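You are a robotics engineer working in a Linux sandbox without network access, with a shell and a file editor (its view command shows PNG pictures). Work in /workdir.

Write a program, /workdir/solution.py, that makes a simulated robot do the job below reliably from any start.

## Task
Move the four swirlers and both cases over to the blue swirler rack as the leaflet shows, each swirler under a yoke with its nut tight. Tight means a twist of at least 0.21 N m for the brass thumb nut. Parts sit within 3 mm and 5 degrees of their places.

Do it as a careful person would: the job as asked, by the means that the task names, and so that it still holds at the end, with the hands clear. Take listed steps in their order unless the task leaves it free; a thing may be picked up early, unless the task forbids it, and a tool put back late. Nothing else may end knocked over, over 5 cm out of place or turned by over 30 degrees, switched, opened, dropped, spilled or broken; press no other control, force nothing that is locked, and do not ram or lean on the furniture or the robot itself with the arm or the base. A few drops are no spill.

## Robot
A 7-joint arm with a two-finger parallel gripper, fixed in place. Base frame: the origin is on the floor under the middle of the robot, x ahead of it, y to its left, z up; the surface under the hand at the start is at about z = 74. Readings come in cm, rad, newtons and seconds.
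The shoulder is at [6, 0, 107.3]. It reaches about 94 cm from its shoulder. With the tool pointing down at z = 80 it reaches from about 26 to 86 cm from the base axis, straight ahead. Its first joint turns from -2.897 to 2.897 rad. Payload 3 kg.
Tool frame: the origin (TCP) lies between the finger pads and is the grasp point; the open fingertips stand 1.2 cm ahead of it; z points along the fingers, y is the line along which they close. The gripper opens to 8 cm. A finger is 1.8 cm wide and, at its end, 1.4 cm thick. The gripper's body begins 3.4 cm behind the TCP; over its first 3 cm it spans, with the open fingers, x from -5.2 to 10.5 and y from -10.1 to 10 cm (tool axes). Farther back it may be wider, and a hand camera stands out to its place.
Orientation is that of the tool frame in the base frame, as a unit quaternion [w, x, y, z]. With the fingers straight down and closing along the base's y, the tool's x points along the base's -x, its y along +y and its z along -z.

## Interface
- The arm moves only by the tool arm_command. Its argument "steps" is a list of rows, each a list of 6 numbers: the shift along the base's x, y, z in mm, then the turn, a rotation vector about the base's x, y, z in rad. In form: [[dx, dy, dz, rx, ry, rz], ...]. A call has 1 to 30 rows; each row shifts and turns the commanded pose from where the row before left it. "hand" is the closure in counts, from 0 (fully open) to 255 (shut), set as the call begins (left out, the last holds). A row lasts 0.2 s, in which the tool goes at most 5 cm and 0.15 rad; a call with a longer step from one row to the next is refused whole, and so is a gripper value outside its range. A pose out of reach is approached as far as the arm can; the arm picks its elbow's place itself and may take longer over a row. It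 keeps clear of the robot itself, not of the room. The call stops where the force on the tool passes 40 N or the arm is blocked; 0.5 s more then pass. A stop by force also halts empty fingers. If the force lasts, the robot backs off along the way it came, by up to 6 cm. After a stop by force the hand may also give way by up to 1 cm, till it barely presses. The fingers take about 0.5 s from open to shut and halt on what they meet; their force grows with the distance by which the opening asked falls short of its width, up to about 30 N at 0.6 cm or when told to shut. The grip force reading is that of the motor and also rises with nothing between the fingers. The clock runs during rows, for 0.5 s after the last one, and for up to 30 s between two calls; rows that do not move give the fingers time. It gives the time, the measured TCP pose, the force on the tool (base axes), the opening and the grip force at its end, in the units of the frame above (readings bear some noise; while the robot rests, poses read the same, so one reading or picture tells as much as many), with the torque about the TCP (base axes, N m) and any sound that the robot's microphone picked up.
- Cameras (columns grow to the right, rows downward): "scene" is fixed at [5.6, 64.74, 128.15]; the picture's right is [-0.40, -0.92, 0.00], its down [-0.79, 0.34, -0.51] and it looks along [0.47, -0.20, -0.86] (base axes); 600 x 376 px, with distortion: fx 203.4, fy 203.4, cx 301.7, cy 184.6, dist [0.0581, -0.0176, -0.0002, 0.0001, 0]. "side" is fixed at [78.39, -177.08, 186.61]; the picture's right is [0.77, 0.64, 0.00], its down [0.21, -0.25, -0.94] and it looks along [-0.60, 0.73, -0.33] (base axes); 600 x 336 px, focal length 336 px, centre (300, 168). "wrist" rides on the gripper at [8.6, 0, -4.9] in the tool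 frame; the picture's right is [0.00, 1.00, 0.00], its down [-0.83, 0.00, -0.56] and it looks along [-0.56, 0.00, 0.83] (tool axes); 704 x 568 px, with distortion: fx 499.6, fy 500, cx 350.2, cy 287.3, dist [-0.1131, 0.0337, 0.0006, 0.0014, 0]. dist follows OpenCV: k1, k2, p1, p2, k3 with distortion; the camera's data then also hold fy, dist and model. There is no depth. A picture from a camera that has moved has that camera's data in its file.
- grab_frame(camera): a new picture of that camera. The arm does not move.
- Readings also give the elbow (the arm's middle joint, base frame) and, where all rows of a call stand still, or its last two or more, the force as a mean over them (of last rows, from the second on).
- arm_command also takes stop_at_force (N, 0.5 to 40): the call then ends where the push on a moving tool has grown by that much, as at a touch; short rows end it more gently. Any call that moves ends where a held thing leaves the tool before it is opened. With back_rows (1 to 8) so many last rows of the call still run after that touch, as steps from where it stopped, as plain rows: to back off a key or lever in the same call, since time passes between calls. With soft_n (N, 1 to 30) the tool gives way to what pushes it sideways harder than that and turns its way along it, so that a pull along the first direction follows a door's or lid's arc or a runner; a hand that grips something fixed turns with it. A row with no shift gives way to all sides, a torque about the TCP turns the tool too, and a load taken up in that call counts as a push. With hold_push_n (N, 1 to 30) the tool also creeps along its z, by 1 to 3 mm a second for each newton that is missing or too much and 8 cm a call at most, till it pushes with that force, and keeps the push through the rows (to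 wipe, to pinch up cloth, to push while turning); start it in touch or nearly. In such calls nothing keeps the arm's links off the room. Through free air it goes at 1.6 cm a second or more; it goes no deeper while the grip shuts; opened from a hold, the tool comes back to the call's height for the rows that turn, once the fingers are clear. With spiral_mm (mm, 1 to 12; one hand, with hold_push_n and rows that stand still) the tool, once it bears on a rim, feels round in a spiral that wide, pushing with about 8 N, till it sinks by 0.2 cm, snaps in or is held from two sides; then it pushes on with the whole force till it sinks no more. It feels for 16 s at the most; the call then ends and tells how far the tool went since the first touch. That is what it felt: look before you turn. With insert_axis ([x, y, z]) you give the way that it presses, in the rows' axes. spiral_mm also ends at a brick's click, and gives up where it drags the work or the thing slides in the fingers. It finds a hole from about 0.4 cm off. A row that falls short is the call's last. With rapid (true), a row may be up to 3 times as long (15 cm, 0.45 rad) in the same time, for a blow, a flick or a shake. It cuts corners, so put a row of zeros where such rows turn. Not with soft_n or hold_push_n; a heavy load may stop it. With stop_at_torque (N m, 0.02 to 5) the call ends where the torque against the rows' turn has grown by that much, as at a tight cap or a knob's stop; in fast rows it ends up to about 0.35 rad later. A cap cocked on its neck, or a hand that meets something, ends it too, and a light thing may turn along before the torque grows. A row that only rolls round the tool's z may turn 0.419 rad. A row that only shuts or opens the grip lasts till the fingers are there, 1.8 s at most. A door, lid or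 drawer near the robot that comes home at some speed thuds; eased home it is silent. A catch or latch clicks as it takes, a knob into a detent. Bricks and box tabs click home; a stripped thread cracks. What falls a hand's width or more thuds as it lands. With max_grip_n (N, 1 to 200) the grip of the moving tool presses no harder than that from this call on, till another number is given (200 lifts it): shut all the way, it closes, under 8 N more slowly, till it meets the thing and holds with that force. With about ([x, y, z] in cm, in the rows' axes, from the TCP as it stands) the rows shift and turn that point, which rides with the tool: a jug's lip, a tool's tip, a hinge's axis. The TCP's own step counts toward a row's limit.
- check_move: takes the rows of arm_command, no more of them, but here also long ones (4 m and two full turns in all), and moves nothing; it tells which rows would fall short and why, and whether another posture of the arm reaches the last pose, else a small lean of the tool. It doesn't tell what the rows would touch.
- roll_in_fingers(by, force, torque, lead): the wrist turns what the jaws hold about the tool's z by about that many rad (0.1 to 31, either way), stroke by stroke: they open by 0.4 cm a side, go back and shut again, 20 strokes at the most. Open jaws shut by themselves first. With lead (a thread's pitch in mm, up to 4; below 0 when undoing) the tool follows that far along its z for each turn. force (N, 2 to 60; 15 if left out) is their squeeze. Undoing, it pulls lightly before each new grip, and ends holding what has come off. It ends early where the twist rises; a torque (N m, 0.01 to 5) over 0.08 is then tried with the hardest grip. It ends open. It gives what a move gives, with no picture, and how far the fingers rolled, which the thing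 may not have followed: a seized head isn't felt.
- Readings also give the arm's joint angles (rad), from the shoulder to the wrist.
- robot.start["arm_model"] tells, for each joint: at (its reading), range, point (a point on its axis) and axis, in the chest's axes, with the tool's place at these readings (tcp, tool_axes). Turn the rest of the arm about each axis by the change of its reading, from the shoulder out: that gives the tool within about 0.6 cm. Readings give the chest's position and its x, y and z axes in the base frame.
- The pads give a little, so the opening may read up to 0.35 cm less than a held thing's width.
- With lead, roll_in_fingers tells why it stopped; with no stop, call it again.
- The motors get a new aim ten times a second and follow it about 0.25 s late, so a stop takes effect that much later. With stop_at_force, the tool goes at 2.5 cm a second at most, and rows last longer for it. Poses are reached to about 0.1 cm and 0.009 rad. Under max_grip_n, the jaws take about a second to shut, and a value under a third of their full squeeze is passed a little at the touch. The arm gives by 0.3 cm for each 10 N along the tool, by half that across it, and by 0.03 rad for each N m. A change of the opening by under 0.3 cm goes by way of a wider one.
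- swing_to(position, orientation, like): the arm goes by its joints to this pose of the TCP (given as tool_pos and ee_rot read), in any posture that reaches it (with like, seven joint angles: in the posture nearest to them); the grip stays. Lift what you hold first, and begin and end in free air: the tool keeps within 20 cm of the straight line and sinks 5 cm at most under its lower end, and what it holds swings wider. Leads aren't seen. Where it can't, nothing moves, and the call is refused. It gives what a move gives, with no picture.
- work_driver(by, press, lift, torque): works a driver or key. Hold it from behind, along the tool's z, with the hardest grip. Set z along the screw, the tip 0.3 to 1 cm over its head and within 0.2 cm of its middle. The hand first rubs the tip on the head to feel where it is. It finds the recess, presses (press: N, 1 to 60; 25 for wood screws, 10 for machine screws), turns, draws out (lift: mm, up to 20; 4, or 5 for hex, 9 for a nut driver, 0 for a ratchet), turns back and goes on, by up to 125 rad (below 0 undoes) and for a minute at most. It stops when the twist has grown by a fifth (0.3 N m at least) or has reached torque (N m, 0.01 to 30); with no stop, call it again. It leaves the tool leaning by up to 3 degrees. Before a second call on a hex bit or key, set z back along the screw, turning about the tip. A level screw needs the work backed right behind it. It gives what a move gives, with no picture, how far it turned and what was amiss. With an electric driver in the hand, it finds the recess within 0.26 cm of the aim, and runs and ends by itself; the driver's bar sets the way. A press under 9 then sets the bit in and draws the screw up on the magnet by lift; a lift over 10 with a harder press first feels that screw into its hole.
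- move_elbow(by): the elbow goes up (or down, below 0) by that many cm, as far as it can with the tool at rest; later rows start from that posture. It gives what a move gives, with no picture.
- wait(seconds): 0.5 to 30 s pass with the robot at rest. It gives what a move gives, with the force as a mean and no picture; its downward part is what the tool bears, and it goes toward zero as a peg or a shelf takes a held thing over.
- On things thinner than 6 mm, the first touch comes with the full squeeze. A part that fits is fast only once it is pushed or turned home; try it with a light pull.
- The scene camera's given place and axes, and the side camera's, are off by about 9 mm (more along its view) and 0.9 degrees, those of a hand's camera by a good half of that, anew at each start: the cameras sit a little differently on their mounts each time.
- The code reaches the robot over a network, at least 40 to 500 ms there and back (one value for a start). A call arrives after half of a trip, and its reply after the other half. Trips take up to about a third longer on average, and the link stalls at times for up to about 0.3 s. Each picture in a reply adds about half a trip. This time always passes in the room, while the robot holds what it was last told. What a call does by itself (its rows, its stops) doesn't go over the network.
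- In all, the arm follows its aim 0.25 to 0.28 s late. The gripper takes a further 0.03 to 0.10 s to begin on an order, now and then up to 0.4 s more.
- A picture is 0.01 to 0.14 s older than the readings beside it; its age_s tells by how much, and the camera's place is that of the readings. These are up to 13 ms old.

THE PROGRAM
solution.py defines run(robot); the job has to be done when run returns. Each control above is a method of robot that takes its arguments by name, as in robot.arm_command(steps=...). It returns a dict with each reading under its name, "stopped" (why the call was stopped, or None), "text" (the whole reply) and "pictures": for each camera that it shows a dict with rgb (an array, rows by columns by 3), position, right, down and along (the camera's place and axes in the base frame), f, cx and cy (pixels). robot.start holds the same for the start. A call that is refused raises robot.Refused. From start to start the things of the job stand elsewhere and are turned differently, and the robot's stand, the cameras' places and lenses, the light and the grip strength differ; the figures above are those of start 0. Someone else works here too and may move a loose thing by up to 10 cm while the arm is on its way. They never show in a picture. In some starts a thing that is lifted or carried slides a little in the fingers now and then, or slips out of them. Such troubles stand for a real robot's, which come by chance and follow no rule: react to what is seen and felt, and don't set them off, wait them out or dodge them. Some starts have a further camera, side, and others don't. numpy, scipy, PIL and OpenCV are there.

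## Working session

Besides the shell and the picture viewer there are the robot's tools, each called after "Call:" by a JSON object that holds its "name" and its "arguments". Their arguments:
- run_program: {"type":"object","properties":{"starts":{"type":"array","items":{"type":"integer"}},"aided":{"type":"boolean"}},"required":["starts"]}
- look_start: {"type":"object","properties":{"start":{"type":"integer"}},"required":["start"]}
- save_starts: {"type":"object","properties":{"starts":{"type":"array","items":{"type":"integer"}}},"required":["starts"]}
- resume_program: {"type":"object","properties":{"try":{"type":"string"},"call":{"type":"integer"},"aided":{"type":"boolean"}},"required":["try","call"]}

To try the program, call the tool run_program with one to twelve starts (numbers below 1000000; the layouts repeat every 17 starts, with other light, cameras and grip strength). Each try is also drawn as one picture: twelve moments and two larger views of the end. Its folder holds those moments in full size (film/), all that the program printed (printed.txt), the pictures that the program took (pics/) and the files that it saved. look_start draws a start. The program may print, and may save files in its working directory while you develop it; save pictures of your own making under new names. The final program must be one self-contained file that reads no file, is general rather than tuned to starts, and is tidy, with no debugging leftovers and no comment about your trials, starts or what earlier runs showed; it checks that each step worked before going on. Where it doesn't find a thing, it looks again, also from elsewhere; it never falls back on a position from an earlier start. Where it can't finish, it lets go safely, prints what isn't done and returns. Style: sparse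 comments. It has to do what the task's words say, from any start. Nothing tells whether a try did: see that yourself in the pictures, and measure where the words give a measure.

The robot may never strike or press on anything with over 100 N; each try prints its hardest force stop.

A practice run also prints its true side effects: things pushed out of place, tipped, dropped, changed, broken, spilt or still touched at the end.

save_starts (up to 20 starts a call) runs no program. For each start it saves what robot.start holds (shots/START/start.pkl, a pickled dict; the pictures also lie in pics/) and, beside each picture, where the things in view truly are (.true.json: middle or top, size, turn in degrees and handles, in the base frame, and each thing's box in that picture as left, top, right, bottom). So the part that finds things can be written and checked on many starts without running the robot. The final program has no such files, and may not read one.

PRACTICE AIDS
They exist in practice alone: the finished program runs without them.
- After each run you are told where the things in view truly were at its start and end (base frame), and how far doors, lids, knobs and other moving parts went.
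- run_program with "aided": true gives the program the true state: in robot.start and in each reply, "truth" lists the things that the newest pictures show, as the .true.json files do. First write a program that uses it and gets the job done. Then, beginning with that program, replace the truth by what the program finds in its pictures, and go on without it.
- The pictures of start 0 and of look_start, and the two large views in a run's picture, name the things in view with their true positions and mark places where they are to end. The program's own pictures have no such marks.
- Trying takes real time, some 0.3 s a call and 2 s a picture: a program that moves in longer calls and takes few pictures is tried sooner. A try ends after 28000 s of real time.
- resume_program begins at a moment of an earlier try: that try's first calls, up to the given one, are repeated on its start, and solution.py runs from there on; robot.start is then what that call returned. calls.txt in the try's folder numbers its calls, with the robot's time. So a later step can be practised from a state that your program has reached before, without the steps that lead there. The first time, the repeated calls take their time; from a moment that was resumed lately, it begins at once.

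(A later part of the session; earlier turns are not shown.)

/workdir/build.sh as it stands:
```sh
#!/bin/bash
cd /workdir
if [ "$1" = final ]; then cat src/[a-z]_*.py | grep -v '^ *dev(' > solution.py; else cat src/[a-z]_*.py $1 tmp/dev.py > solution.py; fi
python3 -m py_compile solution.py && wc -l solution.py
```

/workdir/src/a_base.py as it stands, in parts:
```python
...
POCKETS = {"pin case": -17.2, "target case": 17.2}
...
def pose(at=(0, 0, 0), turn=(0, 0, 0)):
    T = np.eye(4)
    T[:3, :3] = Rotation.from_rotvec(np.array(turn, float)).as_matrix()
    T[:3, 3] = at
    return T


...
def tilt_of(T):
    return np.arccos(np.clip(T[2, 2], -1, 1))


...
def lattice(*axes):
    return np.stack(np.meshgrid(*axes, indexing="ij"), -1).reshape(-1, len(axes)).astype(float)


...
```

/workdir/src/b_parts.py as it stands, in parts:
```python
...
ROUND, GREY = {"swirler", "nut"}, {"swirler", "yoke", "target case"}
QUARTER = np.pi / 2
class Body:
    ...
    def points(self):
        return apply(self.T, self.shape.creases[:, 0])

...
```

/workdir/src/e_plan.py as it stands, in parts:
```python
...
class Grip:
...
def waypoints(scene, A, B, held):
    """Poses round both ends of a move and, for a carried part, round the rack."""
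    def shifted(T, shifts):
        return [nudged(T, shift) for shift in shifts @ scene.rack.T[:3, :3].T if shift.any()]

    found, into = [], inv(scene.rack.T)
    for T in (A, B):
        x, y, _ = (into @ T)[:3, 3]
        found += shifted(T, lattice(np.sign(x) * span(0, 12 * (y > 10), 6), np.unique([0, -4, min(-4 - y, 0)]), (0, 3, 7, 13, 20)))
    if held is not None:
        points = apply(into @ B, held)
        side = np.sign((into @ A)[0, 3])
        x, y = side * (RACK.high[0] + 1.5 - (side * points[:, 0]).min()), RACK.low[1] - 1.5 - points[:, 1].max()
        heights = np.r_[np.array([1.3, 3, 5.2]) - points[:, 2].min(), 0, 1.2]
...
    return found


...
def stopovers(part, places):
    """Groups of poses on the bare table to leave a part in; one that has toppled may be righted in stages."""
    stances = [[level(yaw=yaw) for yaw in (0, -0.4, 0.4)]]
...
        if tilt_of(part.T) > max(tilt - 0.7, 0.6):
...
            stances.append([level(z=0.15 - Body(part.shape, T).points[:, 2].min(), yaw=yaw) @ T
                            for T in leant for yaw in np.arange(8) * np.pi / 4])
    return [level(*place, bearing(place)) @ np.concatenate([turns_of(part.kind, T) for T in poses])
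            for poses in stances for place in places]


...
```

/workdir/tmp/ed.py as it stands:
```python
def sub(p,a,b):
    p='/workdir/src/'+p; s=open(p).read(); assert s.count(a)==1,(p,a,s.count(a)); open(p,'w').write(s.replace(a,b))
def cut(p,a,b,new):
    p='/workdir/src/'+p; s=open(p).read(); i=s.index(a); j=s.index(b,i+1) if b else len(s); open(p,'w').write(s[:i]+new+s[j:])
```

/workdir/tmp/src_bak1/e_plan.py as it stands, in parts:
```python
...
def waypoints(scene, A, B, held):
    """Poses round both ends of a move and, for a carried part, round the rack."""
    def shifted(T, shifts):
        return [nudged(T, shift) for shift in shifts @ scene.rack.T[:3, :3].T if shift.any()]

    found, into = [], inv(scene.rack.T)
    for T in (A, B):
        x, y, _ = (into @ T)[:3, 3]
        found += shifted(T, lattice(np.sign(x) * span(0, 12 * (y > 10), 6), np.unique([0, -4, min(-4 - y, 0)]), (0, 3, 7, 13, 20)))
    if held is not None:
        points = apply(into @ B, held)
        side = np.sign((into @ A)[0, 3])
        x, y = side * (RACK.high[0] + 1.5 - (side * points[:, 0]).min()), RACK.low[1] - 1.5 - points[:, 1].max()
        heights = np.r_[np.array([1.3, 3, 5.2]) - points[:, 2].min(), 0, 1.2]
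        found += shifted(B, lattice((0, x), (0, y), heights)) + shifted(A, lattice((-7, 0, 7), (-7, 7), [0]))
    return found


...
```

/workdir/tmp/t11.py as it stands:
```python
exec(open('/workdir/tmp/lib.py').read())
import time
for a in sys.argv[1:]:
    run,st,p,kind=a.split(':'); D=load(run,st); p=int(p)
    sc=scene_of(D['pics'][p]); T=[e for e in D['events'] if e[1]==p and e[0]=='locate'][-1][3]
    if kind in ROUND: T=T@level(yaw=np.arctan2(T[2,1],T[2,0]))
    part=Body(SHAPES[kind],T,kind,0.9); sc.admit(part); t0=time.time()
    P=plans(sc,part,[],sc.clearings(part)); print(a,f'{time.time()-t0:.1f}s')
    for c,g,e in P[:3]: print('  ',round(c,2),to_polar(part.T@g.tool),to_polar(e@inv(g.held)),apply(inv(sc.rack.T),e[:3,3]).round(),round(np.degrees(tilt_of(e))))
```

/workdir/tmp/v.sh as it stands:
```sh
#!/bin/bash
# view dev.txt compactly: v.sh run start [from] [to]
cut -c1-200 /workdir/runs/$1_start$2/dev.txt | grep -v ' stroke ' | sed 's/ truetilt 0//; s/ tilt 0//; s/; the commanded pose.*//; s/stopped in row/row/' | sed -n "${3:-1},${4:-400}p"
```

```bash
cd /workdir; cat > tmp/e1.py <<'E'
exec(open('/workdir/tmp/ed.py').read())
sub('e_plan.py','''        found += shifted(B, lattice((0, x), (0, y), heights)) + shifted(A, lattice((-7, 0, 7), (-7, 7), [0]))
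''','''        pocket = side * POCKETS["target case"] - points[:, 0].mean()
        found += shifted(B, lattice((0, x, pocket), (0, y), heights)) + shifted(A, lattice((-7, 0, 7), (-7, 7), [0]))
''')
sub('e_plan.py','''    for tilt in (0.35, 1.15) if part.kind == "yoke" else (0.35, QUARTER, 1.83, np.pi):
        if tilt_of(part.T) > max(tilt - 0.7, 0.6):
            leant = [pose(turn=tilt * axis) @ pose(-part.shape.middle) for axis in np.eye(3)[int(part.kind in ROUND):2]]
''','''    axes = np.eye(3)[[0, 1] if part.kind in POCKETS else [1] if part.kind in ROUND else [0]]
    for tilt in (0.35, 1.15, 1.4) if part.kind == "yoke" else (0.35, QUARTER, 1.83, np.pi):
        if tilt_of(part.T) > max(tilt - 0.7, 0.6):
            leant = [pose(turn=tilt * axis) @ pose(-part.shape.middle) for axis in axes]
''')
E
grep -n "pocket = side" src/e_plan.py || python3 tmp/e1.py; export OMP_NUM_THREADS=1 OPENBLAS_NUM_THREADS=1; python3 tmp/t11.py 018:20:37:yoke; WAYS=1 python3 tmp/dry.py 8 12 | grep -v 'way yoke\|case'
```

```text
018:20:37:yoke 8.2s
   9.25 [48.086  0.864 79.187 -0.444 -0.144 -0.199] [62.085  0.362 76.429  1.703 -0.176 -0.413] [34.  2.  2.] 80
   9.31 [48.086  0.864 79.187  2.697  0.144  0.199] [67.77   0.457 76.429  0.037  0.176  0.413] [34.  3.  2.] 80
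   9.52 [48.06   0.864 79.18   2.705  0.145  0.298] [66.159  0.393 76.416 -0.676  0.179  0.512] [34.  3.  2.] 80
layout 8 39s rows 2091
    way swirler 1.6s -32,-10,6 -17,0,10 -17,0,10 10,0,9
    way swirler 0.5s -27,4,6 -24,0,10 3,0,9
    way swirler 0.6s -38,-1,6 -24,0,10 -3,0,9
  swirler [-31.  16.] cost 1.89 [2.3 0.  0.9] w 2.6
    way swirler 0.4s -31,16,6 -25,0,10 -10,0,8
  yoke [  4. -13.] cost 1.86 [2.23 0.   0.6 ] w 3.8
    way nut 0.6s 36,-15,3 17,5,7 17,5,9 10,5,9
    way nut 1.7s 25,-8,3 23,5,7 17,5,10 3,5,9
    way nut 2.2s 26,4,3 26,-4,3 23,-9,4 17,-9,3 -3,-9,10 -3,5,10 -3,5,9
    way nut 3.6s 32,19,3 32,15,10 23,-9,3 -10,-9,4 -10,-9,10 -10,5,10 -10,5,9
layout 12 48s rows 2156
    way swirler 1.6s -41,-7,6 -17,0,10 10,0,9
    way swirler 1.0s -29,8,6 -29,4,6 -24,0,10 3,0,9
    way swirler 0.6s -39,14,6 -24,0,10 -3,0,9
  swirler [-28.  22.] cost 3.56 [1.92 0.   0.9 ] w 2.6
    way swirler 0.5s -28,22,6 -25,0,10 -10,0,8
  yoke [ -7. -11.] cost 4.24 [ 1.65 -0.    0.6 ] w 3.8
  draw 0.01 [41.16  1.25 76.22  0.06 -0.   -0.  ] [-2.83 -2.83  0.  ]
    way nut 1.2s 19,-19,3 26,-12,3 23,5,7 17,5,9 10,5,9
    way nut 1.2s 26,-1,3 17,5,10 3,5,9
    way nut 2.0s 37,1,3 37,-3,10 17,-9,3 -3,-9,10 -3,5,10 -3,5,9
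    way nut 4.0s 35,17,3 35,17,10 23,-9,3 -10,-9,7 -10,-9,10 -10,5,10 -10,5,9
```

```bash
cd /workdir; ./build.sh
```

```text
1701 solution.py
```

Call:
{"name": "run_program", "arguments": {"starts": [56,59,60,61,63,64,65,66,67,51], "aided": true}}

```text
start 56: the program ran to its end; ended at 1125 s after 660 calls; force stops 0; side effects: none; picture: runs/019_start56/film.png
truly, at the start (base frame, cm): small swirler middle [19.5, 78.2, 77.1], turned -107.0 degrees; neck yoke middle [0.1, 58.0, 74.5], turned -164.0 degrees; small swirler middle [5.1, 70.4, 77.1], turned -14.0 degrees; neck yoke middle [21.1, 39.1, 74.5], turned 52.0 degrees; small swirler middle [9.9, 63.8, 77.1], turned -115.0 degrees; neck yoke middle [28.6, 27.2, 74.5], turned 88.0 degrees; small swirler middle [15.2, 69.4, 77.1], turned -139.0 degrees; neck yoke middle [37.8, 16.7, 74.5], turned -132.0 degrees; pin case middle [51.0, 19.7, 75.9], turned -41.0 degrees; target case middle [54.3, 29.8, 75.9], turned -56.0 degrees; brass thumb nut middle [69.6, 26.5, 74.8], turned -55.0 degrees; brass thumb nut middle [58.5, 17.7, 74.8], turned -126.0 degrees; brass thumb nut middle [65.7, 41.1, 74.8], turned -108.0 degrees; brass thumb nut middle [39.6, 22.3, 74.8], turned 131.0 degrees; blue swirler rack middle [31.8, 45.7, 77.4], turned -45.0 degrees; leaflet middle [45.9, 59.7, 91.3], turned -45.0 degrees
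truly, at the end (base frame, cm): small swirler middle [24.5, 53.1, 78.6], turned -151.0 degrees; neck yoke middle [29.4, 48.3, 79.0], turned 135.0 degrees; small swirler middle [29.3, 48.3, 78.6], turned -36.0 degrees; neck yoke middle [24.6, 53.1, 79.0], turned -45.0 degrees; small swirler middle [39.0, 38.7, 78.6], turned 174.0 degrees; neck yoke middle [39.0, 38.7, 79.0], turned 135.0 degrees; small swirler middle [34.2, 43.5, 78.6], turned -138.0 degrees; neck yoke middle [34.2, 43.5, 79.0], turned -45.0 degrees; pin case middle [19.6, 57.9, 77.4], turned -45.0 degrees; target case middle [43.9, 33.5, 77.4], turned -45.0 degrees; brass thumb nut middle [33.1, 51.9, 80.3], turned -24.0 degrees; brass thumb nut middle [37.9, 47.1, 80.3], turned -76.0 degrees; brass thumb nut middle [28.3, 56.7, 80.3], turned 148.0 degrees; brass thumb nut middle [42.7, 42.3, 80.3], turned 139.0 degrees; blue swirler rack middle [31.8, 45.8, 77.4], turned -45.0 degrees; leaflet middle [45.9, 59.7, 91.3], turned -45.0 degrees
All parts are in their places and the nuts are tight.

start 59: the program ran to its end; ended at 1120 s after 610 calls; force stops 0; side effects: none; picture: runs/019_start59/film.png
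truly, at the start (base frame, cm): small swirler middle [19.0, 70.8, 77.1], turned -81.0 degrees; neck yoke middle [10.1, 45.8, 74.5], turned -136.0 degrees; small swirler middle [8.1, 75.4, 77.1], turned -7.0 degrees; neck yoke middle [17.3, 49.2, 74.5], turned 60.0 degrees; small swirler middle [5.3, 65.0, 77.1], turned -159.0 degrees; neck yoke middle [28.8, 37.4, 74.5], turned -115.0 degrees; small swirler middle [24.8, 82.5, 77.1], turned -106.0 degrees; neck yoke middle [39.7, 24.3, 74.5], turned 36.0 degrees; pin case middle [57.2, 21.0, 75.9], turned -32.0 degrees; target case middle [64.5, 31.8, 75.9], turned -65.0 degrees; brass thumb nut middle [71.3, 40.3, 74.8], turned 163.0 degrees; brass thumb nut middle [56.7, 33.7, 74.8], turned 143.0 degrees; brass thumb nut middle [47.8, 25.7, 74.8], turned -10.0 degrees; brass thumb nut middle [50.0, 12.8, 74.8], turned 101.0 degrees; blue swirler rack middle [35.4, 49.2, 77.4], turned -45.0 degrees; leaflet middle [49.4, 63.3, 91.3], turned -45.0 degrees
truly, at the end (base frame, cm): small swirler middle [37.6, 46.9, 78.6], turned -102.0 degrees; neck yoke middle [37.7, 46.9, 79.0], turned 135.0 degrees; small swirler middle [32.8, 51.7, 78.6], turned -30.0 degrees; neck yoke middle [32.8, 51.7, 79.0], turned -45.0 degrees; small swirler middle [42.4, 42.1, 78.6], turned 157.0 degrees; neck yoke middle [28.0, 56.6, 79.0], turned 135.0 degrees; small swirler middle [28.0, 56.5, 78.6], turned -86.0 degrees; neck yoke middle [42.4, 42.1, 79.0], turned -45.0 degrees; pin case middle [23.0, 61.4, 77.4], turned -45.0 degrees; target case middle [47.3, 37.2, 77.4], turned -45.0 degrees; brass thumb nut middle [31.7, 60.2, 80.3], turned 126.0 degrees; brass thumb nut middle [36.5, 55.4, 80.3], turned -118.0 degrees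; brass thumb nut middle [41.3, 50.6, 80.3], turned 21.0 degrees; brass thumb nut middle [46.1, 45.8, 80.3], turned 110.0 degrees; blue swirler rack middle [35.2, 49.3, 77.4], turned -45.0 degrees; leaflet middle [49.4, 63.3, 91.3], turned -45.0 degrees
All parts are in their places and the nuts are tight.

start 60: the program ran to its end; ended at 990 s after 605 calls; force stops 0; side effects: none; picture: runs/019_start60/film.png
truly, at the start (base frame, cm): small swirler middle [15.7, 74.5, 77.1], turned 58.0 degrees; neck yoke middle [5.0, 58.3, 74.5], turned 29.0 degrees; small swirler middle [4.1, 74.7, 77.1], turned 92.0 degrees; neck yoke middle [18.5, 48.2, 74.5], turned 49.0 degrees; small swirler middle [26.1, 80.6, 77.1], turned -23.0 degrees; neck yoke middle [30.9, 34.3, 74.5], turned -132.0 degrees; small swirler middle [11.4, 67.1, 77.1], turned 41.0 degrees; neck yoke middle [42.2, 19.5, 74.5], turned 40.0 degrees; pin case middle [61.1, 24.2, 75.9], turned -162.0 degrees; target case middle [74.2, 41.7, 75.9], turned 103.0 degrees; brass thumb nut middle [50.6, 12.2, 74.8], turned -4.0 degrees; brass thumb nut middle [50.8, 25.6, 74.8], turned -40.0 degrees; brass thumb nut middle [57.3, 34.6, 74.8], turned 101.0 degrees; brass thumb nut middle [54.7, 18.0, 74.8], turned 31.0 degrees; blue swirler rack middle [35.4, 49.2, 77.4], turned -45.0 degrees
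truly, at the end (base frame, cm): small swirler middle [33.0, 51.8, 78.6], turned 36.0 degrees; neck yoke middle [33.0, 51.8, 79.0], turned -45.0 degrees; small swirler middle [37.7, 46.9, 78.6], turned 48.0 degrees; neck yoke middle [37.8, 46.8, 79.0], turned 135.0 degrees; small swirler middle [28.2, 56.5, 78.6], turned -1.0 degrees; neck yoke middle [28.2, 56.6, 79.0], turned 135.0 degrees; small swirler middle [42.5, 42.1, 78.6], turned -4.0 degrees; neck yoke middle [42.6, 42.1, 79.0], turned 135.0 degrees; pin case middle [23.3, 61.5, 77.4], turned -45.0 degrees; target case middle [47.5, 37.0, 77.4], turned 135.0 degrees; brass thumb nut middle [46.3, 45.7, 80.3], turned 5.0 degrees; brass thumb nut middle [41.5, 50.6, 80.3], turned -32.0 degrees; brass thumb nut middle [31.9, 60.2, 80.3], turned 85.0 degrees; brass thumb nut middle [36.7, 55.4, 80.3], turned 79.0 degrees; blue swirler rack middle [35.4, 49.3, 77.4], turned -45.0 degrees; leaflet middle [49.5, 63.8, 91.3], turned -45.0 degrees
All parts are in their places and the nuts are tight.

start 61: the program ran to its end; ended at 1223 s after 749 calls; force stops 0; side effects: none; picture: runs/019_start61/film.png
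truly, at the start (base frame, cm): small swirler middle [12.2, 49.8, 77.1], turned -54.0 degrees; neck yoke middle [6.6, 43.3, 74.5], turned 29.0 degrees; small swirler middle [16.0, 57.2, 77.1], turned 76.0 degrees; neck yoke middle [16.3, 32.4, 74.5], turned 64.0 degrees; small swirler middle [20.1, 65.7, 77.1], turned -166.0 degrees; neck yoke middle [28.1, 22.5, 74.5], turned -157.0 degrees; small swirler middle [6.7, 61.9, 77.1], turned -66.0 degrees; neck yoke middle [41.1, 9.9, 74.5], turned 42.0 degrees; pin case middle [56.1, 6.5, 75.9], turned -40.0 degrees; target case middle [63.1, 12.8, 75.9], turned -100.0 degrees; brass thumb nut middle [47.8, 11.5, 74.8], turned -41.0 degrees; brass thumb nut middle [54.3, 17.7, 74.8], turned -16.0 degrees; brass thumb nut middle [71.5, 32.4, 74.8], turned 71.0 degrees; brass thumb nut middle [64.7, 26.4, 74.8], turned 165.0 degrees; blue swirler rack middle [35.4, 35.1, 77.4], turned -45.0 degrees
truly, at the end (base frame, cm): small swirler middle [42.5, 28.0, 78.6], turned -138.0 degrees; neck yoke middle [28.1, 42.5, 79.0], turned -45.0 degrees; small swirler middle [37.7, 32.8, 78.6], turned 31.0 degrees; neck yoke middle [37.7, 32.9, 79.0], turned -45.0 degrees; small swirler middle [28.1, 42.4, 78.6], turned 172.0 degrees; neck yoke middle [42.5, 28.0, 79.0], turned 135.0 degrees; small swirler middle [32.9, 37.6, 78.6], turned -111.0 degrees; neck yoke middle [32.9, 37.6, 79.0], turned 135.0 degrees; pin case middle [23.2, 47.5, 77.4], turned -45.0 degrees; target case middle [47.5, 23.0, 77.4], turned -45.0 degrees; brass thumb nut middle [46.2, 31.7, 80.3], turned -3.0 degrees; brass thumb nut middle [41.4, 36.5, 80.3], turned 60.0 degrees; brass thumb nut middle [31.8, 46.1, 80.3], turned 39.0 degrees;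 brass thumb nut middle [36.6, 41.3, 80.3], turned 72.0 degrees; leaflet middle [49.4, 49.1, 91.3], turned -45.0 degrees; blue swirler rack middle [35.3, 35.2, 77.4], turned -45.0 degrees
All parts are in their places and the nuts are tight.

start 63: the program ran to its end; ended at 1141 s after 633 calls; force stops 0; side effects: none; picture: runs/019_start63/film.png
truly, at the start (base frame, cm): small swirler middle [31.4, 77.6, 77.1], turned 107.0 degrees; neck yoke middle [7.5, 53.0, 74.5], turned -123.0 degrees; small swirler middle [17.9, 79.8, 77.1], turned 103.0 degrees; neck yoke middle [22.2, 39.3, 74.5], turned 41.0 degrees; small swirler middle [20.9, 68.5, 77.1], turned -51.0 degrees; neck yoke middle [30.3, 25.1, 74.5], turned 37.0 degrees; small swirler middle [1.6, 66.1, 77.1], turned -136.0 degrees; neck yoke middle [43.0, 15.8, 74.5], turned 43.0 degrees; pin case middle [54.8, 14.0, 75.9], turned -137.0 degrees; target case middle [65.5, 23.7, 75.9], turned 13.0 degrees; brass thumb nut middle [53.2, 23.2, 74.8], turned -44.0 degrees; brass thumb nut middle [35.7, 15.3, 74.8], turned 60.0 degrees; brass thumb nut middle [72.4, 29.4, 74.8], turned 117.0 degrees; brass thumb nut middle [62.4, 16.5, 74.8], turned -128.0 degrees; blue swirler rack middle [35.4, 42.1, 77.4], turned -45.0 degrees; leaflet middle [49.4, 56.2, 91.3], turned -45.0 degrees
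truly, at the end (base frame, cm): small swirler middle [27.8, 49.5, 78.6], turned 63.0 degrees; neck yoke middle [32.6, 44.7, 79.0], turned 135.0 degrees; small swirler middle [32.6, 44.7, 78.6], turned 79.0 degrees; neck yoke middle [27.8, 49.5, 79.0], turned -45.0 degrees; small swirler middle [37.4, 39.9, 78.6], turned -50.0 degrees; neck yoke middle [42.2, 35.1, 79.0], turned -45.0 degrees; small swirler middle [42.3, 35.1, 78.6], turned 178.0 degrees; neck yoke middle [37.4, 39.9, 79.0], turned 135.0 degrees; pin case middle [22.8, 54.4, 77.4], turned -44.0 degrees; target case middle [47.3, 30.1, 77.4], turned -44.0 degrees; brass thumb nut middle [41.1, 43.5, 80.3], turned -60.0 degrees; brass thumb nut middle [46.0, 38.7, 80.3], turned 64.0 degrees; brass thumb nut middle [31.5, 53.1, 80.3], turned 147.0 degrees; brass thumb nut middle [36.3, 48.3, 80.3], turned -119.0 degrees; blue swirler rack middle [35.1, 42.3, 77.4], turned -45.0 degrees; leaflet middle [49.4, 56.2, 91.3], turned -45.0 degrees
All parts are in their places and the nuts are tight.

start 64: the program ran to its end; ended at 1250 s after 657 calls; force stops 0; side effects: none; picture: runs/019_start64/film.png
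truly, at the start (base frame, cm): small swirler middle [59.0, 37.2, 77.1], turned 100.0 degrees; neck yoke middle [49.4, 33.6, 74.5], turned 9.0 degrees; small swirler middle [56.3, 46.8, 77.1], turned 41.0 degrees; neck yoke middle [50.4, 16.9, 74.5], turned -3.0 degrees; small swirler middle [67.7, 36.8, 77.1], turned -115.0 degrees; neck yoke middle [49.2, 2.6, 74.5], turned 4.0 degrees; small swirler middle [80.4, 42.3, 77.1], turned 108.0 degrees; neck yoke middle [48.7, -12.3, 74.5], turned -7.0 degrees; pin case middle [58.0, -25.4, 75.9], turned 5.0 degrees; target case middle [69.6, -16.7, 75.9], turned 133.0 degrees; brass thumb nut middle [62.4, -17.3, 74.8], turned -90.0 degrees; brass thumb nut middle [65.8, -25.1, 74.8], turned 121.0 degrees; brass thumb nut middle [78.0, -14.9, 74.8], turned -25.0 degrees; brass thumb nut middle [47.7, -26.5, 74.8], turned 112.0 degrees; blue swirler rack middle [64.8, 9.8, 77.4], turned -90.0 degrees
truly, at the end (base frame, cm): small swirler middle [64.6, -0.1, 78.6], turned 56.0 degrees; neck yoke middle [64.6, 13.5, 79.0], turned -90.0 degrees; small swirler middle [64.6, 6.7, 78.6], turned -4.0 degrees; neck yoke middle [64.6, 20.3, 79.0], turned -90.0 degrees; small swirler middle [64.6, 13.5, 78.6], turned -138.0 degrees; neck yoke middle [64.6, -0.1, 79.0], turned 90.0 degrees; small swirler middle [64.6, 20.3, 78.6], turned 131.0 degrees; neck yoke middle [64.6, 6.7, 79.0], turned 90.0 degrees; pin case middle [64.7, 27.3, 77.4], turned 90.0 degrees; target case middle [64.7, -7.1, 77.4], turned 90.0 degrees; brass thumb nut middle [69.9, 6.7, 80.3], turned -102.0 degrees; brass thumb nut middle [69.9, 13.5, 80.3], turned 164.0 degrees; brass thumb nut middle [69.9, 20.3, 80.3], turned -105.0 degrees; brass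 thumb nut middle [69.9, -0.1, 80.3], turned 121.0 degrees; blue swirler rack middle [64.7, 10.1, 77.4], turned -90.0 degrees; leaflet middle [84.7, 9.8, 91.3], turned -90.0 degrees
All parts are in their places and the nuts are tight.

start 65: the program ran to its end; ended at 1048 s after 629 calls; force stops 1, the hardest at 40 N; side effects: none; picture: runs/019_start65/film.png
truly, at the start (base frame, cm): small swirler middle [33.5, 50.5, 77.1], turned 5.0 degrees; neck yoke middle [32.2, 37.2, 74.5], turned 145.0 degrees; small swirler middle [52.8, 38.9, 77.1], turned 110.0 degrees; neck yoke middle [34.7, 16.8, 74.5], turned 130.0 degrees; small swirler middle [64.9, 39.5, 77.1], turned -73.0 degrees; neck yoke middle [35.1, 3.0, 74.5], turned -169.0 degrees; small swirler middle [66.0, 49.6, 77.1], turned -124.0 degrees; neck yoke middle [38.4, -14.3, 74.5], turned -10.0 degrees; pin case middle [44.9, -25.6, 75.9], turned -80.0 degrees; target case middle [66.8, -15.8, 75.9], turned 90.0 degrees; brass thumb nut middle [57.4, -17.0, 74.8], turned 96.0 degrees; brass thumb nut middle [66.6, -22.0, 74.8], turned 159.0 degrees; brass thumb nut middle [30.6, -20.0, 74.8], turned 111.0 degrees; brass thumb nut middle [35.4, -29.2, 74.8], turned -136.0 degrees; leaflet middle [69.7, 9.8, 91.3], turned -90.0 degrees; blue swirler rack middle [49.8, 9.8, 77.4], turned -90.0 degrees
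truly, at the end (base frame, cm): small swirler middle [49.8, -0.3, 78.6], turned -60.0 degrees; neck yoke middle [49.8, 20.1, 79.0], turned 90.0 degrees; small swirler middle [49.8, 6.5, 78.6], turned 90.0 degrees; neck yoke middle [49.8, 6.4, 79.0], turned 90.0 degrees; small swirler middle [49.8, 13.3, 78.6], turned -13.0 degrees; neck yoke middle [49.9, -0.4, 79.0], turned -90.0 degrees; small swirler middle [49.8, 20.1, 78.6], turned -146.0 degrees; neck yoke middle [49.8, 13.3, 79.0], turned 90.0 degrees; pin case middle [49.9, 27.0, 77.4], turned -90.0 degrees; target case middle [49.8, -7.4, 77.4], turned 90.0 degrees; brass thumb nut middle [55.0, 13.3, 80.3], turned 77.0 degrees; brass thumb nut middle [55.1, 20.1, 80.3], turned 97.0 degrees; brass thumb nut middle [55.0, -0.3, 80.3], turned 140.0 degrees; brass thumb nut middle [55.0, 6.5, 80.3], turned -130.0 degrees; leaflet middle [69.7, 9.8, 91.3], turned -90.0 degrees; blue swirler rack middle [49.8, 9.9, 77.4], turned -90.0 degrees
All parts are in their places and the nuts are tight.

start 66: the program ran to its end; ended at 999 s after 601 calls; force stops 0; side effects: none; picture: runs/019_start66/film.png
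truly, at the start (base frame, cm): small swirler middle [71.8, 41.6, 77.1], turned 77.0 degrees; neck yoke middle [34.0, 35.0, 74.5], turned 14.0 degrees; small swirler middle [43.1, 39.2, 77.1], turned 14.0 degrees; neck yoke middle [34.9, 19.6, 74.5], turned -35.0 degrees; small swirler middle [50.9, 35.9, 77.1], turned 92.0 degrees; neck yoke middle [36.5, -0.1, 74.5], turned -1.0 degrees; small swirler middle [55.1, 43.0, 77.1], turned -20.0 degrees; neck yoke middle [34.7, -18.4, 74.5], turned -8.0 degrees; pin case middle [44.0, -26.7, 75.9], turned -88.0 degrees; target case middle [56.9, -22.0, 75.9], turned -107.0 degrees; brass thumb nut middle [72.7, -23.8, 74.8], turned -71.0 degrees; brass thumb nut middle [42.4, -16.6, 74.8], turned 157.0 degrees; brass thumb nut middle [57.8, -14.8, 74.8], turned -111.0 degrees; brass thumb nut middle [31.2, 3.4, 74.8], turned -7.0 degrees; leaflet middle [69.9, 8.5, 91.3], turned -90.0 degrees; blue swirler rack middle [49.8, 9.8, 77.4], turned -90.0 degrees
truly, at the end (base frame, cm): small swirler middle [49.9, 20.1, 78.6], turned 77.0 degrees; neck yoke middle [49.9, 20.1, 79.0], turned -90.0 degrees; small swirler middle [49.9, -0.3, 78.6], turned -31.0 degrees; neck yoke middle [49.9, 13.3, 79.0], turned -90.0 degrees; small swirler middle [49.9, 6.5, 78.6], turned 70.0 degrees; neck yoke middle [49.9, -0.3, 79.0], turned -91.0 degrees; small swirler middle [49.9, 13.3, 78.6], turned -42.0 degrees; neck yoke middle [49.9, 6.5, 79.0], turned 90.0 degrees; pin case middle [49.9, 27.0, 77.4], turned -90.0 degrees; target case middle [49.8, -7.3, 77.4], turned 89.0 degrees; brass thumb nut middle [55.2, 20.1, 80.3], turned -85.0 degrees; brass thumb nut middle [55.1, 6.5, 80.3], turned -170.0 degrees; brass thumb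 nut middle [55.1, 13.3, 80.3], turned -101.0 degrees; brass thumb nut middle [55.1, -0.3, 80.3], turned -21.0 degrees; leaflet middle [70.0, 8.6, 91.3], turned -90.0 degrees; blue swirler rack middle [49.9, 9.9, 77.4], turned -90.0 degrees
All parts are in their places and the nuts are tight.

start 67: the program ran to its end; ended at 972 s after 610 calls; force stops 0; side effects: none; picture: runs/019_start67/film.png
truly, at the start (base frame, cm): small swirler middle [41.7, 36.4, 77.1], turned -114.0 degrees; neck yoke middle [74.4, 48.2, 74.5], turned 147.0 degrees; small swirler middle [47.1, 44.5, 77.1], turned -137.0 degrees; neck yoke middle [42.1, 15.8, 74.5], turned -2.0 degrees; small swirler middle [55.1, 38.2, 77.1], turned -81.0 degrees; neck yoke middle [41.6, 1.8, 74.5], turned 2.0 degrees; small swirler middle [38.1, 45.8, 77.1], turned 107.0 degrees; neck yoke middle [41.1, -16.0, 74.5], turned -2.0 degrees; pin case middle [51.4, -28.2, 75.9], turned 157.0 degrees; target case middle [60.0, -25.4, 75.9], turned -76.0 degrees; brass thumb nut middle [53.2, -17.6, 74.8], turned 71.0 degrees; brass thumb nut middle [63.8, -16.7, 74.8], turned -8.0 degrees; brass thumb nut middle [71.6, -21.2, 74.8], turned 156.0 degrees; brass thumb nut middle [35.5, -5.0, 74.8], turned 84.0 degrees; blue swirler rack middle [54.8, 9.8, 77.4], turned -90.0 degrees; leaflet middle [74.7, 9.8, 91.3], turned -90.0 degrees
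truly, at the end (base frame, cm): small swirler middle [54.9, -0.4, 78.6], turned -157.0 degrees; neck yoke middle [54.9, 6.4, 79.0], turned 90.0 degrees; small swirler middle [54.9, 13.3, 78.6], turned -159.0 degrees; neck yoke middle [54.9, 13.3, 79.0], turned -90.0 degrees; small swirler middle [54.9, 20.1, 78.6], turned -106.0 degrees; neck yoke middle [54.9, 20.1, 79.0], turned -90.0 degrees; small swirler middle [54.9, 6.4, 78.6], turned 61.0 degrees; neck yoke middle [54.8, -0.4, 79.0], turned 90.0 degrees; pin case middle [55.0, 27.0, 77.4], turned -89.0 degrees; target case middle [54.8, -7.3, 77.4], turned -90.0 degrees; brass thumb nut middle [60.1, 6.4, 80.3], turned 102.0 degrees; brass thumb nut middle [60.2, 13.2, 80.3], turned -43.0 degrees; brass thumb nut middle [60.2, 20.0, 80.3], turned 97.0 degrees; brass thumb nut middle [60.1, -0.4, 80.3], turned 69.0 degrees; leaflet middle [74.7, 9.8, 91.3], turned -90.0 degrees; blue swirler rack middle [54.9, 9.8, 77.4], turned -90.0 degrees
All parts are in their places and the nuts are tight.

start 51: the program ran to its end; ended at 1235 s after 643 calls; force stops 0; side effects: none; picture: runs/019_start51/film.png
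truly, at the start (base frame, cm): small swirler middle [15.0, 66.4, 77.1], turned -44.0 degrees; neck yoke middle [2.0, 63.6, 74.5], turned 23.0 degrees; small swirler middle [-2.4, 55.1, 77.1], turned -164.0 degrees; neck yoke middle [24.7, 32.9, 74.5], turned 45.0 degrees; small swirler middle [24.3, 74.1, 77.1], turned 8.0 degrees; neck yoke middle [33.2, 24.0, 74.5], turned 143.0 degrees; small swirler middle [8.7, 53.0, 77.1], turned 69.0 degrees; neck yoke middle [39.5, 18.0, 74.5], turned 120.0 degrees; pin case middle [56.4, 11.8, 75.9], turned -146.0 degrees; target case middle [62.3, 27.6, 75.9], turned -54.0 degrees; brass thumb nut middle [74.0, 40.1, 74.8], turned 40.0 degrees; brass thumb nut middle [47.2, 15.6, 74.8], turned -101.0 degrees; brass thumb nut middle [55.2, 22.1, 74.8], turned -78.0 degrees; brass thumb nut middle [45.5, 9.7, 74.8], turned 103.0 degrees; blue swirler rack middle [35.4, 42.1, 77.4], turned -45.0 degrees; leaflet middle [49.4, 56.2, 91.3], turned -45.0 degrees
truly, at the end (base frame, cm): small swirler middle [33.0, 44.6, 78.6], turned -68.0 degrees; neck yoke middle [33.0, 44.6, 79.0], turned -45.0 degrees; small swirler middle [42.6, 35.0, 78.6], turned 153.0 degrees; neck yoke middle [28.2, 49.5, 79.0], turned -45.0 degrees; small swirler middle [28.2, 49.5, 78.6], turned -38.0 degrees; neck yoke middle [42.6, 35.0, 79.0], turned 135.0 degrees; small swirler middle [37.8, 39.8, 78.6], turned 45.0 degrees; neck yoke middle [37.8, 39.8, 79.0], turned 135.0 degrees; pin case middle [23.4, 54.4, 77.4], turned -45.0 degrees; target case middle [47.6, 30.0, 77.4], turned 135.0 degrees; brass thumb nut middle [31.9, 53.1, 80.3], turned 28.0 degrees; brass thumb nut middle [41.5, 43.5, 80.3], turned -93.0 degrees; brass thumb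 nut middle [36.7, 48.3, 80.3], turned -72.0 degrees; brass thumb nut middle [46.3, 38.6, 80.3], turned 112.0 degrees; blue swirler rack middle [35.4, 42.2, 77.4], turned -45.0 degrees; leaflet middle [49.4, 56.2, 91.3], turned -45.0 degrees
All parts are in their places and the nuts are tight.
```

```bash
cd /workdir && ls && cat build.sh && cat tmp/ev.sh tmp/odd.sh && wc src/*.py && tmp/ev.sh 019 65 | tail -60
```

```text
__pycache__
build.sh
pics
runs
shots
solution.py
src
start0
tmp
#!/bin/bash
cd /workdir
if [ "$1" = final ]; then cat src/[a-z]_*.py | grep -v '^ *dev(' > solution.py; else cat src/[a-z]_*.py $1 tmp/dev.py > solution.py; fi
python3 -m py_compile solution.py && wc -l solution.py
#!/bin/bash
r=$1; shift; for s in "$@"; do echo "== $s"; /workdir/tmp/v.sh $r $s 1 3000 | grep -E "${PAT:-DROP|locate|TROUBLE|draw |NOTE|relax|plan ([2-9]|1[0-9]|inf)|FAILED|CRASH}" | grep -v 'sank and\|slipped' | awk '{k=$4 $5 $6 $7; if(k!=p&&k!=q)print; q=p; p=k}' | sed 's/ err \[[^]]*\]//; s/ dyaw.*//; s/\(\.[0-9]\)[0-9] /\1 /g' | cut -c1-130 | head -${N:-24}; done
#!/bin/bash
# unusual events of a run
for d in /workdir/runs/$1_start*; do s=${d##*start}; echo "== $s"; /workdir/tmp/v.sh $1 $s 1 2000 | grep -E "${2:-TROUBLE|NOTE|draw|pressed|twist|CRASH|gauge 0.[0-5]|gauge [0-9.]+ (0.[2-9]|[1-9])}" | grep -v 'sank and bears' | awk '{k=$4 $5 $6 $7; if(k!=p)print; p=k}' | cut -c1-150 | head -${3:-16}; done
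  328  1942 14335 src/a_base.py
  273  1715 13727 src/b_parts.py
  124   581  5115 src/c_arm.py
  206  1403 11406 src/d_scene.py
  286  2097 14582 src/e_plan.py
  438  2223 20794 src/f_job.py
 1655  9961 79959 total
== 65
258s c151 p45 NOTE row 8: the held thing left the tool
269s c160 p48 locate 3 0.7 | yoke [24.0 -11.7 0.50]
961s c576 p85 NOTE row 11: the force on the tool passed its limit at 40 N (the readings are from after the stop)
972s c585 p88 locate 3 0.8 | pin case [25.7 -10.9 1.88]
```

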